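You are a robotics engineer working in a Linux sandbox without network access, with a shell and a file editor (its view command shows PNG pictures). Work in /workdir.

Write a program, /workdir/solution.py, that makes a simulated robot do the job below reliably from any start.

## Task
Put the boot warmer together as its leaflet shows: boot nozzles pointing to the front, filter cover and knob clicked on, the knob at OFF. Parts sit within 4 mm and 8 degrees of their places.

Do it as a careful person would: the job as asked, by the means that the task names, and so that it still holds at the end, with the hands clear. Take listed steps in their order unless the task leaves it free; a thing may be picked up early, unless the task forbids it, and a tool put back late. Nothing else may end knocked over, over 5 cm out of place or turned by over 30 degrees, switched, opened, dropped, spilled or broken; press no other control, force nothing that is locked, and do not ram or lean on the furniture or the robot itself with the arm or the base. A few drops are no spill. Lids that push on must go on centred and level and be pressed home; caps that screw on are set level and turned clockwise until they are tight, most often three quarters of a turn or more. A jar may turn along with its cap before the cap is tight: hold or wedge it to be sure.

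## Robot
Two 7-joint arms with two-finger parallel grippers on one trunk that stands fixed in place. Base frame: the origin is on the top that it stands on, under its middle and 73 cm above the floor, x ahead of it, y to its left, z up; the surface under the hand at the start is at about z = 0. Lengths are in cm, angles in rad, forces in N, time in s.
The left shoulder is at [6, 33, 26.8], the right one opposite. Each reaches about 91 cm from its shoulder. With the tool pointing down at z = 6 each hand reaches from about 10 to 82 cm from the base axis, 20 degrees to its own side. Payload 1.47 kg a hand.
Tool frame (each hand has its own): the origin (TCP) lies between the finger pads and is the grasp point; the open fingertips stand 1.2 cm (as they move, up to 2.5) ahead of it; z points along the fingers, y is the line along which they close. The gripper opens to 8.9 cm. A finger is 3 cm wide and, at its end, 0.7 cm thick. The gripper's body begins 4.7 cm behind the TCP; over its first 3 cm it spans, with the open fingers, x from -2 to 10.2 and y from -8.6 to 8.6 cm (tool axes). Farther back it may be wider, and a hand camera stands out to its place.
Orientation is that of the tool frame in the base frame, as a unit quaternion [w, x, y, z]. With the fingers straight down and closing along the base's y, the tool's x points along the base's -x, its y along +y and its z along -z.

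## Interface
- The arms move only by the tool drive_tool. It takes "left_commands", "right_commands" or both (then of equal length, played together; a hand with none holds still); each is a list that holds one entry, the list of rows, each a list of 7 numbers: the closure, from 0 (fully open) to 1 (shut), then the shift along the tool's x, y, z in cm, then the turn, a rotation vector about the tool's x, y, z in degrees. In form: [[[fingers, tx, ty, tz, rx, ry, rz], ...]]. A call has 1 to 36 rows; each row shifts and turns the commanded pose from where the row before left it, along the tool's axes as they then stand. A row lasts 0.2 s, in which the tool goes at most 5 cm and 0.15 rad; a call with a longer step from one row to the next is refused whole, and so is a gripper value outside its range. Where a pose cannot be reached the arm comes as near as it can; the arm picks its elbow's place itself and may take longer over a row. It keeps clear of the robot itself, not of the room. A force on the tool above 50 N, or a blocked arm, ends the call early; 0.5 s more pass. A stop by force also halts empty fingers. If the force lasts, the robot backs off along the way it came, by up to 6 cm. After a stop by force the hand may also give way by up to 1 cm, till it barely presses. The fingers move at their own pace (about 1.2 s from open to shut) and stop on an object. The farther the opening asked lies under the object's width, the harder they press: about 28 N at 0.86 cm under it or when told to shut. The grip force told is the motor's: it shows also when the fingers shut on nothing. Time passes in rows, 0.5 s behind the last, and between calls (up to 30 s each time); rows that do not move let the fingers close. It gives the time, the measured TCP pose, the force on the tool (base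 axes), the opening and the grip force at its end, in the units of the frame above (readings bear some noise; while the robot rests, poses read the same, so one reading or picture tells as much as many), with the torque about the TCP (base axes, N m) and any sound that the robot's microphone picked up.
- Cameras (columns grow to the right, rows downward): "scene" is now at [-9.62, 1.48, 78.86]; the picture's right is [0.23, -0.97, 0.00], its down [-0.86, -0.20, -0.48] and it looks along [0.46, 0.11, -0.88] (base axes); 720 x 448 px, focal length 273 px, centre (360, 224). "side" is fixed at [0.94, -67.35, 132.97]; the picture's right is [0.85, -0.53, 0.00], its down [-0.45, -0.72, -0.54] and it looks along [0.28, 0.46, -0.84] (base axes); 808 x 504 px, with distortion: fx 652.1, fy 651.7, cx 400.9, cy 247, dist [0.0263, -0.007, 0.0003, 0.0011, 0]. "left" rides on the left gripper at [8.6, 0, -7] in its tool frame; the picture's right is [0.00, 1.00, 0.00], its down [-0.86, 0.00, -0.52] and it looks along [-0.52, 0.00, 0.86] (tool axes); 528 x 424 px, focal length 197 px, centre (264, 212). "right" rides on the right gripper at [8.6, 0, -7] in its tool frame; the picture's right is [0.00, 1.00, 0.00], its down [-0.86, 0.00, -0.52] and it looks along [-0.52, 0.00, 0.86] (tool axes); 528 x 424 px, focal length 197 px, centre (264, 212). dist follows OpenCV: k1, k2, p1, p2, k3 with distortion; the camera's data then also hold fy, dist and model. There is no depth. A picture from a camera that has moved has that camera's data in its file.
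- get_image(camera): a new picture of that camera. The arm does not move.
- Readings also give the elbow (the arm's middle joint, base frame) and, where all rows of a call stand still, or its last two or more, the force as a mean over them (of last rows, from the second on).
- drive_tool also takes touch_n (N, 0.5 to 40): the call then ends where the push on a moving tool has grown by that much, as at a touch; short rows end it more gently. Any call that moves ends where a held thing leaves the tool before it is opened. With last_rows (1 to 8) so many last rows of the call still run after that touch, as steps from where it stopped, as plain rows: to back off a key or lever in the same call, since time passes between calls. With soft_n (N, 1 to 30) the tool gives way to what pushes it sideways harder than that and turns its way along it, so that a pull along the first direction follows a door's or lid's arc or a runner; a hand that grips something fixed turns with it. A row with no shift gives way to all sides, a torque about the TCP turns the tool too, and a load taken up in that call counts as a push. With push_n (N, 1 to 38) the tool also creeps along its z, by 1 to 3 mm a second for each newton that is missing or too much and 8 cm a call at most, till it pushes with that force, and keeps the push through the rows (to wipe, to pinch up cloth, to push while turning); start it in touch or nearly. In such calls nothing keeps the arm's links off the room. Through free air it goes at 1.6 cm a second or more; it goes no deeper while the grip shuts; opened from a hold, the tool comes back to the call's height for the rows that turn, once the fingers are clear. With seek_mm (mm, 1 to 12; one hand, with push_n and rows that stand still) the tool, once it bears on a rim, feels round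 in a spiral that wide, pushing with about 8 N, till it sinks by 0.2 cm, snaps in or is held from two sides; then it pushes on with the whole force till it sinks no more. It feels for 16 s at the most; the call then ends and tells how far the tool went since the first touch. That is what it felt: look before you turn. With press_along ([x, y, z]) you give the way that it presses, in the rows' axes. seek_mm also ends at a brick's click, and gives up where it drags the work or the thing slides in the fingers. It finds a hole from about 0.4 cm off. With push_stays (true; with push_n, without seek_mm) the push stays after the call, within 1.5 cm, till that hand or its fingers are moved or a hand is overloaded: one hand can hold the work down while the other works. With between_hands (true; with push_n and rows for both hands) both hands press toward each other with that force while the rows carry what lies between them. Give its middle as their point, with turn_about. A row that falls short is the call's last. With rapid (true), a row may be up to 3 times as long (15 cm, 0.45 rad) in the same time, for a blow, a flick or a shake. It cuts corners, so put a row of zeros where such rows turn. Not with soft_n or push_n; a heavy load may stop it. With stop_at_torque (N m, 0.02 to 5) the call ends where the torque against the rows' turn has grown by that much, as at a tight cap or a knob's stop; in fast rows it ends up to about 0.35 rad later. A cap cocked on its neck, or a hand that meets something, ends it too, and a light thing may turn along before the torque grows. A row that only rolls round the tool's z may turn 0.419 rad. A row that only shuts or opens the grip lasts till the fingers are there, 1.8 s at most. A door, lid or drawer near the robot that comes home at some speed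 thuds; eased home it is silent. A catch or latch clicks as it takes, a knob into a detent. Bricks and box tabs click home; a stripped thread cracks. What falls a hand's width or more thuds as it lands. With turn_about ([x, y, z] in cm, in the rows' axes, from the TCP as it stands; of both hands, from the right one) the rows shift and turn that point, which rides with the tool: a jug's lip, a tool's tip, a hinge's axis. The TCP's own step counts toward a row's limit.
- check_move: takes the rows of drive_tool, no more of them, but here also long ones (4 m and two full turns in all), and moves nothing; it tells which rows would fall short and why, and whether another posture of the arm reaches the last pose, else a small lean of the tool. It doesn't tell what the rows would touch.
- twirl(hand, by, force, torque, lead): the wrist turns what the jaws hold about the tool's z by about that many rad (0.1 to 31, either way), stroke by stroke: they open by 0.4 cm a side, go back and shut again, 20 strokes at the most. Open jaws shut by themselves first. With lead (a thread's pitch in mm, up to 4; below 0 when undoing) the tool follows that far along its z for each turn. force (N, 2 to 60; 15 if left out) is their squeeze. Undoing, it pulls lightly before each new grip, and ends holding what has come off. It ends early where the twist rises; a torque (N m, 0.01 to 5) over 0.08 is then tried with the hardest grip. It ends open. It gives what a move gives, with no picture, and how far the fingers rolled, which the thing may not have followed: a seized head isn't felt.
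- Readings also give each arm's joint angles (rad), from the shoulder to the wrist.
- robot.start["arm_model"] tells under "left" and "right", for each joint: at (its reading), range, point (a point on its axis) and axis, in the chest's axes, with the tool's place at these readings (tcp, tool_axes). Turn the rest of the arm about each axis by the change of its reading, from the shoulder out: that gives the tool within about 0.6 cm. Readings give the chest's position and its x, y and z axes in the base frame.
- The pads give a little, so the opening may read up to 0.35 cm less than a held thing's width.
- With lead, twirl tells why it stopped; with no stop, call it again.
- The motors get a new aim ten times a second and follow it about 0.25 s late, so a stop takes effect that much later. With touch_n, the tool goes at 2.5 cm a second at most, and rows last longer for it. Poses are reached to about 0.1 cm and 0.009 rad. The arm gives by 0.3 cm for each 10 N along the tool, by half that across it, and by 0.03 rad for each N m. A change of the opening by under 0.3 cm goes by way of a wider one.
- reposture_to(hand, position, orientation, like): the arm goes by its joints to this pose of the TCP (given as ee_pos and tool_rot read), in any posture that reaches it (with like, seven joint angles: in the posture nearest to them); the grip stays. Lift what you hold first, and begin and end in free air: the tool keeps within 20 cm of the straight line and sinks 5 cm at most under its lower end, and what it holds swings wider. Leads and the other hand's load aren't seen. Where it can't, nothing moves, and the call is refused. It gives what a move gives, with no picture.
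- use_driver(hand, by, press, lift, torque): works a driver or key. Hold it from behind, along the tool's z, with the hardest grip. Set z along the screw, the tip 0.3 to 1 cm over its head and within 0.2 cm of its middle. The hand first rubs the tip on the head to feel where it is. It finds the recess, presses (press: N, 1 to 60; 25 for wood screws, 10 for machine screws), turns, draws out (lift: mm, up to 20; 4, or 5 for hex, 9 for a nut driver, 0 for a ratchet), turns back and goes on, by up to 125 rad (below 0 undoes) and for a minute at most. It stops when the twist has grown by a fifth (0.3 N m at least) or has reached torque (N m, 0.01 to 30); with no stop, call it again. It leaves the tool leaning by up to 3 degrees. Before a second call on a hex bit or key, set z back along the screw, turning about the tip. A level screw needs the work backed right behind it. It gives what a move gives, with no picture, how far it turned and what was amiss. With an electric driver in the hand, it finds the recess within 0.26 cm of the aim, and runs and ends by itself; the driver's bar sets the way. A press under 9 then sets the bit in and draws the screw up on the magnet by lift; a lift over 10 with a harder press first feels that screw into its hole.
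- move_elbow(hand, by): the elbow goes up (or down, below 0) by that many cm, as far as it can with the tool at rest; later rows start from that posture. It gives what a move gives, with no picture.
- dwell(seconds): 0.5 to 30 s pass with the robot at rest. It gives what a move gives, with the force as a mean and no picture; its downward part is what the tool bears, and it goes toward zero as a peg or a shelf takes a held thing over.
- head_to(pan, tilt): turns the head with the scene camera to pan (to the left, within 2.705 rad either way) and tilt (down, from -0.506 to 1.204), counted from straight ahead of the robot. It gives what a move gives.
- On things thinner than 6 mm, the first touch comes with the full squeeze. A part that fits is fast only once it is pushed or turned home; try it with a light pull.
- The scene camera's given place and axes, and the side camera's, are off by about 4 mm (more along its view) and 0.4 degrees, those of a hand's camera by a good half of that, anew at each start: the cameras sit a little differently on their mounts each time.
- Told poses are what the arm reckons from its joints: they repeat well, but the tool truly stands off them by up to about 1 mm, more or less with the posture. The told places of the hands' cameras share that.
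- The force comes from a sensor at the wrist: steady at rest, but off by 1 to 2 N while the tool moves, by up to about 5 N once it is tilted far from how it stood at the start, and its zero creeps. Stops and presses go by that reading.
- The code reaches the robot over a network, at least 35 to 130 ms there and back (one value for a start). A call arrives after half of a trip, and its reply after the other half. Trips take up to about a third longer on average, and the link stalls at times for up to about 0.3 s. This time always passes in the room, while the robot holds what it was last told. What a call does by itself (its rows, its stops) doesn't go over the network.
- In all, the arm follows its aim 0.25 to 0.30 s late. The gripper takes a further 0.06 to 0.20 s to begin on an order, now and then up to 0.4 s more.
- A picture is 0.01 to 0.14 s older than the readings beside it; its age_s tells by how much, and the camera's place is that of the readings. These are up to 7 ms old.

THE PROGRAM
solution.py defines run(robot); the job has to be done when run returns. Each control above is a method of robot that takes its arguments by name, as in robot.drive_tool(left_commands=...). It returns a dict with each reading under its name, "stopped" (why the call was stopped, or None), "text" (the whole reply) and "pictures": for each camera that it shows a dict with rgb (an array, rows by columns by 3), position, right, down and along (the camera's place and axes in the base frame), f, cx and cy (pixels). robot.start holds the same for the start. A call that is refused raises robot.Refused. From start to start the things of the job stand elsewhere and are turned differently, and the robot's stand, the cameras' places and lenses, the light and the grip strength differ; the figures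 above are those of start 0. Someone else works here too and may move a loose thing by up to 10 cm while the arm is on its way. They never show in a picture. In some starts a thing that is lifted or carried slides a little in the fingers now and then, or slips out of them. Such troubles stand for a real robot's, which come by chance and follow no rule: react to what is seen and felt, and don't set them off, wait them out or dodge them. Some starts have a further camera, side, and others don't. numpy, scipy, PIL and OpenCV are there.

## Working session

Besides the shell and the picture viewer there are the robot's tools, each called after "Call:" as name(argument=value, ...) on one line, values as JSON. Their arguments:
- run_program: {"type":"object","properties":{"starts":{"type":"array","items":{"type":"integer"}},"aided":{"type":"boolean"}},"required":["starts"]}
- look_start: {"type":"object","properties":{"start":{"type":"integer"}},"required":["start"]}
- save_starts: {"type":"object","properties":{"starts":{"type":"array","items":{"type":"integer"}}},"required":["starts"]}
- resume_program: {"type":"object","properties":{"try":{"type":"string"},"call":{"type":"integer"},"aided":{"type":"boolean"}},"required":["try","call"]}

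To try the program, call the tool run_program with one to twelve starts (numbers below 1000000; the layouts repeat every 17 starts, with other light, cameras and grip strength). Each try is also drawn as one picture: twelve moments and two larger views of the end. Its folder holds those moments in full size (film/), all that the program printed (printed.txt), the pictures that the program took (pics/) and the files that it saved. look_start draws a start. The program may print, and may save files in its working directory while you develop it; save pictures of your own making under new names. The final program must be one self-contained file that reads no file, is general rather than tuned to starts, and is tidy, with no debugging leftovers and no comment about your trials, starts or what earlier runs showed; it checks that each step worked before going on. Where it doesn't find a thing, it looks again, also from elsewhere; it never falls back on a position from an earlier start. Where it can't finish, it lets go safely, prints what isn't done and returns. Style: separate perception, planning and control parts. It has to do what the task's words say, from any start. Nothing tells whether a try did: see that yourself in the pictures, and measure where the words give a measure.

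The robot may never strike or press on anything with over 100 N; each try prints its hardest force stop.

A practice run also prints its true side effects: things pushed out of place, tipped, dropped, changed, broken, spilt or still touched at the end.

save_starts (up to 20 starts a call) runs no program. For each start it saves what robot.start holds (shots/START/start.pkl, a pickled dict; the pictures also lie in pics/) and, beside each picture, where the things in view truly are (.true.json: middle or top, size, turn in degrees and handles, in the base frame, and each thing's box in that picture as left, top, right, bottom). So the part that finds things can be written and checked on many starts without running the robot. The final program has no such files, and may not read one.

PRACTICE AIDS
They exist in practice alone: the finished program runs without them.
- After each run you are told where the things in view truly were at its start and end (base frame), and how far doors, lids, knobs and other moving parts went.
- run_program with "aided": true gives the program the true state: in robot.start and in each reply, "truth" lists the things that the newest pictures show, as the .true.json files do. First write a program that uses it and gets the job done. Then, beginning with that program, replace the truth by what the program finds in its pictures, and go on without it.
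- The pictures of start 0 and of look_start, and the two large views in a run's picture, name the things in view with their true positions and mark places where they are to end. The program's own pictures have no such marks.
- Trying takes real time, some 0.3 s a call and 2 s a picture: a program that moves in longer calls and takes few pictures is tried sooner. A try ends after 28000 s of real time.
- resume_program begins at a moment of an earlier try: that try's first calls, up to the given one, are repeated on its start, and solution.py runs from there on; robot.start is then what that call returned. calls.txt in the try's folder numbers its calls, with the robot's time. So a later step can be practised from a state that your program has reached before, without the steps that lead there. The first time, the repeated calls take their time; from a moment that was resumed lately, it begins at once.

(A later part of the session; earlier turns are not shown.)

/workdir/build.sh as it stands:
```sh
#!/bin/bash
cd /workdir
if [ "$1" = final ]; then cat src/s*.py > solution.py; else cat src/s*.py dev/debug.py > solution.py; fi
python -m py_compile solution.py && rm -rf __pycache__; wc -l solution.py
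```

```bash
cd /workdir; cat src/s20_perception.py | tail -n +381
```

```text
    @property
    def ground(self):
        return self.table + BOARD_BOXES.at(self.board)

    @property
    def wall(self):
        """The wall is taken to stand where the table ends."""
        return Boxes([self.table.poses[0] @ shift(self.table.halves[0, 0] + 10, 0, 50)], [(10, 200, 60)])

    def assembled(self, but=None):
        return [Thing(place.kind, self.base @ T) for place, T in self.fitted.items() if place is not but]

    def assembly(self, but):
        """The base and what is on it, leaving out one place."""
        return BASE_BOXES.at(self.base) + boxes_of(self.assembled(but))

    def unfit(self, place):
        """Takes the part in a place, and those on top of it, for loose ones again."""
        if place in self.fitted:
            self.loose.append(Thing(place.kind, self.base @ self.fitted.pop(place)))
        for other in PLACES:
            if other.below is place:
                self.unfit(other)

    def unaccounted(self):
        """The kinds of the parts whose whereabouts aren't known."""
        known = [thing.kind for thing in self.loose + self.assembled()]
        return [kind for kind, count in STOCK for _ in range(count - known.count(kind))]

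    def fixtures(self):
        return COLUMNS + MAST + CRADLES.at(self.board) + LEAFLET_BOXES.at(self.leaflet) + self.clutter

    def solids(self, without=None):
        """Everything that stands on the ground."""
        parts = boxes_of(thing for thing in self.loose + self.assembled() if thing is not without)
        return self.fixtures() + (BASE_BOXES + BASE_FITTINGS).at(self.base) + parts

    def height(self, points):
        """The height of the table, the board or the base under some points."""
        tops = BOARD_BOXES.at(self.board) + BASE_BOXES.at(self.base)
        above = points * [1, 1, 0] + [0, 0, 0.6], points * [1, 1, 0] + [0, 0, 4]
        return BOARD_TOP * (tops.distance(above[0]) < 0) + BASE_TOP * (tops.distance(above[1]) < 0)


def find_clutter(views, scene):
    """Boxes over whatever else lies on the table: spots where no view shows the table's colour or a part's."""
    step = 2.0
    grid = apply(scene.board, ground_grid((-45, 45), (-95, 95), step))
    foreign, count = mosaic(views, grid, lambda view: 1 - view.share("table", *PART_COLOURS[:3]), scene.solids())
    flat = grid.reshape(-1, 3)
    open_ground = (scene.table.distance(flat - Z) < -0.9) & (BOARD_BOXES.at(scene.board).distance(flat) > 2)
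    spots = (foreign > 0.6) & (count > 1) & open_ground.reshape(count.shape)
    labels, _ = ndimage.label(ndimage.binary_dilation(spots))
    spans = [(a.start, a.stop - 1, b.start, b.stop - 1) for k, (a, b) in enumerate(ndimage.find_objects(labels), 1)
             if (spots & (labels == k)).sum() > 1]
    return Boxes.spanning(*[(-45 + step * x0, -45 + step * x1, -95 + step * y0, -95 + step * y1, 0, 7)
                            for x0, x1, y0, y1 in spans]).at(scene.board)


# ---- Loose parts ---------------------------------------------------------------------

class Votes:
    """For each part's colour, a grid of how well the views agree that something of that colour is there."""

    STEP = 0.6

    def __init__(self, views, scene, low, high):
        self.low = np.array(low, float)
        axes = [np.arange(a, b, self.STEP, dtype=np.float32) for a, b in zip(low, high)]
        grid = np.stack(np.meshgrid(*axes, indexing="ij"), -1)
        self.columns = grid[:, :, 0].astype(float)
        points = grid.reshape(-1, 3)
        total, count = np.zeros((len(points), len(PART_COLOURS)), np.float32), np.zeros(len(points), np.float32)
        for view in views:
            evidence, depth = self._evidence(view, scene)
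            pixels, distance = view.project(points)
            seen = np.nonzero(view.frames(pixels, distance))[0]
            column, row = pixels[seen].round().astype(int).T
            free = distance[seen] < depth[row, column] + 0.3
            total[seen[free]] += evidence[row[free], column[free]]
            count[seen[free]] += 1
        self.grids = {colour: (total[:, k] / (count + 0.5)).reshape(grid.shape[:3])
                      for k, colour in enumerate(PART_COLOURS)}

    @staticmethod
    def _evidence(view, scene):
        """For each pixel: whether it shows each colour rather than what is known to lie there, and how far that is."""
        column, row = np.meshgrid(*(np.arange(1, n, 3) - c for n, c in zip(view.size, view.centre)))
        rays = np.stack([column, row, np.full(row.shape, view.focal)], -1).reshape(-1, 3) / view.focal
        layers = [scene.table, BOARD_BOXES.at(scene.board) + CRADLES.at(scene.board), BASE_BOXES.at(scene.base),
                  view.robot + (COLUMNS + MAST + LEAFLET_BOXES.at(scene.leaflet)).grown(0.2) + scene.clutter
                  + boxes_of(scene.loose + scene.assembled())]
        depths = np.array([boxes.depth(view.eye, rays @ view.pose[:3, :3].T) for boxes in layers] + [0 * rays[:, 0] + 1e3])
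        table, wood, dark, grey, white = (view.likeness(name) for name in ("table", "wood", "dark", "grey", "white"))
        known = np.zeros_like(table)
        anything = np.maximum.reduce([table, wood, grey, white])
        for k, likeness in enumerate((table, wood, dark, anything, anything)):
            there = cv2.dilate((depths.argmin(0) == k).reshape(row.shape).astype(np.uint8), np.ones((2, 2), np.uint8))
            known = np.maximum(known, likeness * cv2.resize(there, tuple(view.size), interpolation=cv2.INTER_NEAREST))
        own = np.stack([grey, np.maximum(white, 0.4 * grey), view.likeness("teal"), view.likeness("orange")], -1)
        evidence = (own - known[..., None]) / (np.maximum(own.max(2), known) + 0.05)[..., None]
        evidence[..., 1] = np.where(known > 0.5 * grey, evidence[..., 1], np.maximum(evidence[..., 1], 0))
        depth = cv2.resize(depths.min(0).reshape(row.shape), tuple(view.size), interpolation=cv2.INTER_NEAREST)
        return np.where(evidence < 0, 2 * evidence, evidence), depth

    def fill(self, kind, attitude, positions):
        """The mean vote over a part's skin, for one attitude at many positions. Tops show their colour best."""
        grid, skin = self.grids[kind.colour], apply(attitude, kind.skin)
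        on_top = kind.boxes.at(attitude).distance(skin + 0.4 * Z) > 0
        weights = np.where(on_top, 1, 0.5 * (skin[:, 2] > skin[:, 2].min() + 0.5) * (kind.colour != "white"))
        cells = np.rint((positions[:, None] + skin[weights > 0] - self.low) / self.STEP).astype(np.int32)
        votes = grid[tuple(np.clip(cells[..., k], 0, grid.shape[k] - 1) for k in range(3))]
        return votes @ weights[weights > 0] / weights.sum()

    def positions(self, colour, scene, highest):
        """The points of the ground, up to some height, over which something of that colour may be."""
        columns = self.columns.reshape(-1, 3)
        ground = scene.height(columns).reshape(*self.columns.shape[:2], 1)
        over = self.low[2] + self.STEP * np.arange(self.grids[colour].shape[2]) - ground
        votes = ndimage.uniform_filter(self.grids[colour], (3, 3, 1) if colour == "grey" else (2, 2, 1))
        peaks = np.where((over > 1) & (ground <= highest), votes, -1).max(2)
        peaks[((scene.table.distance(columns - 2 * Z) > 0) | (scene.wall.distance(columns) < 3)).reshape(peaks.shape)] = -1
        lowest = max(min(0.3, 0.6 * peaks.max()), np.sort(peaks, None)[-min(1800, peaks.size)])
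        spots = self.columns[ndimage.binary_dilation(peaks > lowest)]
        levels = [np.c_[spots[:, :2], scene.height(spots + offset)] for offset in (0 * X, 2 * X, -2 * X, 2 * Y, -2 * Y)]
        positions = np.unique(np.concatenate(levels).round(2), axis=0)
        return positions[positions[:, 2] <= highest]

    def guesses(self, kind, attitudes, positions, solids, count):
        """The poses that the votes favour: at some places, and a few at each."""
        fills = np.array([self.fill(kind, attitude, positions) for attitude in attitudes])
        alike = (np.array(attitudes)[:, None] @ np.array(kind.symmetries))[..., :3, :3]
        chosen, tries = [], np.zeros(len(positions))
        while len(chosen) < count and fills.size and fills.max() > 0.05:
            a, p = np.unravel_index(fills.argmax(), fills.shape)
            near = np.linalg.norm(positions - positions[p], axis=1) < 2.5
            T = shift(*positions[p]) @ attitudes[a]
            if kind.boxes.clearance(T[None], solids, 1)[0] > -1.0:
                chosen.append((fills[a, p], T))
                tries[near] += 1
            else:
                near = np.linalg.norm(positions - positions[p], axis=1) < 1.3
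            fills[np.ix_(np.einsum("asij,ij->as", alike, alike[a, 0]).max(1) > 2.85, near)] = -1
            fills[:, tries >= 3] = -1
        return chosen


def headings_of(kind, rest):
    """A way of resting at each heading, leaving out those that look alike."""
    attitudes, step = [], 5 if kind.boxes.halves.max() > 6 else 10
    for yaw in range(0, 360, step):
        T = turn(Z, yaw) @ rest
        alike = (T @ np.array(kind.symmetries))[:, :3, :3]
        if not any(np.einsum("sij,ij->s", alike, known[:3, :3]).max() > 2.995 for known in attitudes):
            attitudes.append(T)
    return attitudes


def leanings_of(kind):
    """Ways of resting with one side propped up."""
    tilted = [turn(axis, angle) @ rest for rest in kind.rests for axis in (X, Y) for angle in (-40, -20, 20, 40)]
    return [shift(0, 0, -apply(T, kind.shape.vertices)[:, 2].min()) @ shift(*-apply(T, kind.shape.middle)) @ T
            for T in (shift(*-apply(T, kind.shape.middle)) @ T for T in tilted)]


def tracers_for(kind, T, views, blockers, count=6):
    """Tracers in the views that show a part best."""
    points = apply(T, kind.skin[::7])
    blockers = blockers.near(points.mean(0), 40)
    worth = [view.sees(points, blockers).mean() / np.linalg.norm(view.eye - points.mean(0)) for view in views]
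    return [Tracer(kind.shape, views[k], blockers, kind.colour)
            for k in np.argsort(worth)[::-1][:count] if worth[k] > 0]


def settled(kind, T, scene):
    """The pose next to T in which a part rests flat on the ground."""
    downs = np.array([-(rest @ S)[2, :3] for rest in kind.rests for S in kind.symmetries])
    T = aligned(T, downs[(downs @ T[2, :3]).argmin()], -Z, kind.shape.middle)
    ground = scene.height(apply(T, kind.mass_centre)[None])[0]
    return shift(z=ground - apply(T, kind.shape.vertices)[:, 2].min()) @ T


def fit_loose(kind, guess, views, scene, without=None, reaches=(3, 2, 1.5)):
    """A loose part's fit. It is taken to rest flat unless the pictures speak clearly against that."""
    tracers = tracers_for(kind, guess, views, scene.solids(without).grown(-0.1))
    if not tracers:
        return Fit(guess, 0, 0)
    free = fit(tracers, guess, stiffness((1, 1, 0.5), (8, 8, 15)), reaches + (1.5,))
    flat = fit(tracers, settled(kind, free.pose, scene), stiffness((1, 1, 0.02), (0.2, 0.2, 15)), (3, 2, 1.5))
    skin = apply(free.pose, kind.skin)
    ground = scene.height(skin)
    sunk = (skin[:, 2] - np.minimum(ground, BOARD_TOP)).min() < -0.4
    free.doubt = free.points if sunk else 10 if np.ptp(ground) else 0.15 * flat.points + 15
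    return max(flat, free, key=lambda found: found.merit)


def polish(kind, T, views, scene, without=None):
    """The best fit around a pose: outlines can mislead by a wall's width, or about which end is which."""
    tracers = tracers_for(kind, T, views, scene.solids(without).grown(-0.1), 4)
    if not tracers:
        return Fit(T, 0, 0)
    middle, sizes = kind.shape.middle, np.ptp(kind.shape.vertices, axis=0)
    length = np.eye(3)[sizes.argmax()]
    changes = [shift(*d * axis) for axis in np.eye(3) for d in (-0.6, 0.6)] + [turn(X, 180), turn(Y, 180), pose()]
    changes += [shift(*d * length) for d in (-2.2, -1.3, 1.3, 2.2)] + [turn(length, a) for a in (-30, -14, 14, 30)]
    guesses = [T @ shift(*middle) @ change @ shift(*-middle) for change in changes]
    guesses.append(settled(kind, aligned(T, Z, Z, middle), scene))

    def appeal(found):
        return found.merit + 0.08 * found.points * (found.pose[2, 2] > 0.9)

    rough = sorted((fit(tracers, guess, stiffness((1, 1, 0.5), (8, 8, 15)), (4, 3, 2, 1.5)) for guess in guesses), key=appeal)
    best = max((fit_loose(kind, guess, views, scene, without) for guess in (T, rough[-1].pose, rough[-2].pose)), key=appeal)
    return oriented(kind, best, T, views, scene.solids(without))


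def redness(points, views, blockers):
    """How much redder than the others each of a grid's points looks, the nearest views counting most."""
    total, weight = np.zeros(points.shape[:2]), np.full(points.shape[:2], 1e-12)
    for view in views:
        seen = view.sees(points.reshape(-1, 3), blockers).reshape(total.shape)
        if seen.mean() > 0.5:
            red, green, _ = np.moveaxis(np.log(sample(view.sharp, view.project(points)[0]) + 4), -1, 0)
            worth = seen / np.linalg.norm(view.eye - points[0, 0]) ** 3
            total, weight = total + worth * (red - green - np.median((red - green)[seen])), weight + worth
    return total / weight


def pointer_of(T, views, blockers):
    """The angle about the knob's axis at which the red bar on its top points, or None."""
    views = [view for view in views if unit(view.eye - T[:3, 3]) @ T[:3, 2] > 0.3]
    strip = ground_grid((0.4, 1.21), (-0.4, 0.41), 0.05, 1.95)
    spokes = np.array([apply(T @ turn(Z, angle), strip[:, 8]) for angle in range(0, 360, 3)])
    profile = ndimage.gaussian_filter1d(redness(spokes, views, blockers).mean(1), 2, mode="wrap")
    if profile.max() < 0.04:
        return None
    rough = 3.0 * profile.argmax()
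    red = redness(apply(T @ turn(Z, rough), strip), views, blockers)
    red = np.maximum(red - 0.35 * red.max(1).mean(), 0) + 1e-9
    ridge, weight = (red * strip[..., 1]).sum(1) / red.sum(1), red.sum(1) / red.sum(1).mean()
    line = np.c_[np.ones(len(ridge)), strip[:, 0, 0]]
    through_axis = (min(np.linalg.norm(view.eye - T[:3, 3]) for view in views) / 40) ** 2
    _, slope = np.linalg.solve((line.T * weight) @ line + np.diag([through_axis, 0]), line.T @ (weight * ridge))
    return rough + np.degrees(np.arctan(slope))


def oriented(kind, found, reference, views, blockers):
    """Settles what outlines leave open: the knob goes by its pointer, a symmetric part by the reference."""
    T = kind.nearest_twin(found.pose, reference)
    angle = pointer_of(T, views, blockers) if kind is KNOB else None
    return replace(found, pose=T if angle is None else T @ turn(Z, angle))


def find_parts(views, scene, wanted, low, high, thorough=False):
    """Searches a region for the wanted kinds of parts, adds its finds to the scene, and gives what is still wanted.

    A thorough search also takes in the top of the base, and parts that lean on something.
    """
    votes, wanted, candidates = Votes(views, scene, low, high), list(wanted), []
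    solids = scene.solids()
    tall = solids[solids.poses[:, 2, 3] > 2.5]
    for kind in dict.fromkeys(wanted):
        positions = votes.positions(kind.colour, scene, 10 if thorough else 2)
        count = 3 * wanted.count(kind) + 6
        guesses = [guess for rest in kind.rests + (leanings_of(kind) if thorough else [])
                   for guess in votes.guesses(kind, headings_of(kind, rest), positions, tall, count)]
        for _, guess in sorted(guesses, key=lambda pair: -pair[0])[:count * (6 if thorough else 3)]:
            tracers = tracers_for(kind, guess, views, solids.grown(-0.1), 4)
            if tracers:
                candidates.append((kind, fit(tracers, guess, stiffness((1, 1, 0.5), (6, 6, 15)), (4, 3, 2, 1.5))))
    for kind, found in sorted(candidates, key=lambda pair: -pair[1].merit):
        free = kind.boxes.clearance(found.pose[None], boxes_of(scene.loose) + tall, 1)[0] > -0.6
        if kind in wanted and free and found.quality > 0.22:
            found = polish(kind, found.pose, views, scene)
            if found.quality > SURE and votes.fill(kind, found.pose, np.zeros((1, 3)))[0] > 0.05:
                scene.loose.append(Thing(kind, found.pose))
                wanted.remove(kind)
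    return wanted


# ---- Keeping track ---------------------------------------------------------------------

def in_sight(thing, views, blockers):
    points = apply(thing.pose, thing.kind.skin[::5])
    return any(np.linalg.norm(view.eye - thing.middle) < 55 and view.sees(points, blockers).mean() > 0.75 for view in views)


def missing_from(views, scene, things):
    """Which of some loose things aren't where the views should show them."""
    return [thing for thing in things if in_sight(thing, views, scene.solids(thing))
            and fit_loose(thing.kind, thing.pose, views, scene, thing).quality < 0.8 * SURE]


def fit_held(kind, guess, view):
    """A part between the fingers: it may have slid along the pads, or turned on them."""
    tracer = Tracer(kind.shape, view, Boxes(), kind.colour)
    belief = stiffness((0.5, 0.15, 0.5), (2, 8, 2), view.tool[:3, :3])
    pads = view.tool @ shift(z=1.5)
    slips = [shift(x, 0, z) @ turn(Y, angle)
             for x in (0, -0.6, 0.6) for z in (0, -0.6, 0.6, 1.3) for angle in (0, -12, 12)]
    fits = [fit([tracer], pads @ slip @ inverse(pads) @ guess, belief, (5, 3, 2, 1.5, 1.5)) for slip in slips]

    def appeal(found):
        distance, angle = separation(found.pose, guess, kind.shape.middle)
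        slip = distance + angle / 12
        return found.merit - 0.6 * tracer.strays(found.pose) - found.points * (0.03 * slip + 0.1 * min(slip, 0.6))

    return oriented(kind, max(fits, key=appeal), guess, [view], Boxes())


def fit_standing(kind, guess, views, blockers):
    """A part that has been put in its place, or nearly. One view can't tell its height well, several can."""
    tracers = [Tracer(kind.shape, view, blockers, kind.colour) for view in views]
    heights, play = ((0, 0.5, 1.0), 0.2) if len(views) > 1 else ((0,), 0.03)
    fits = [fit(tracers, shift(z=z) @ guess, stiffness((0.2, 0.2, play), 1.5), (4, 3, 2, 1.5, 1.5)) for z in heights]
    return oriented(kind, max(fits, key=lambda found: found.merit), guess, views, blockers)


def follow_base(views, scene, load=Boxes()):
    """The base where it was last seen, or a little off."""
    tracers = [Tracer(BASE, view, (boxes_of(scene.loose + scene.assembled()) + load).grown(0.15), "grey") for view in views]
    return fit(tracers, scene.base, stiffness((0.3, 0.3, 0.03), (0.05, 0.05, 1.5)))
```

```bash
cd /workdir; cat runs/010_start*/printed.txt; ./build.sh
```

```text
Setback: the knob isn't in its place.
[415 calls, 98 views, 1369s]
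Setback: the boot tube isn't as it was.
Setback: the left glove tube doesn't go in.
Setback: the left glove tube doesn't go in.
Setback: the right hand finds no way.
[488 calls, 115 views, 2123s]
2385 solution.py
```

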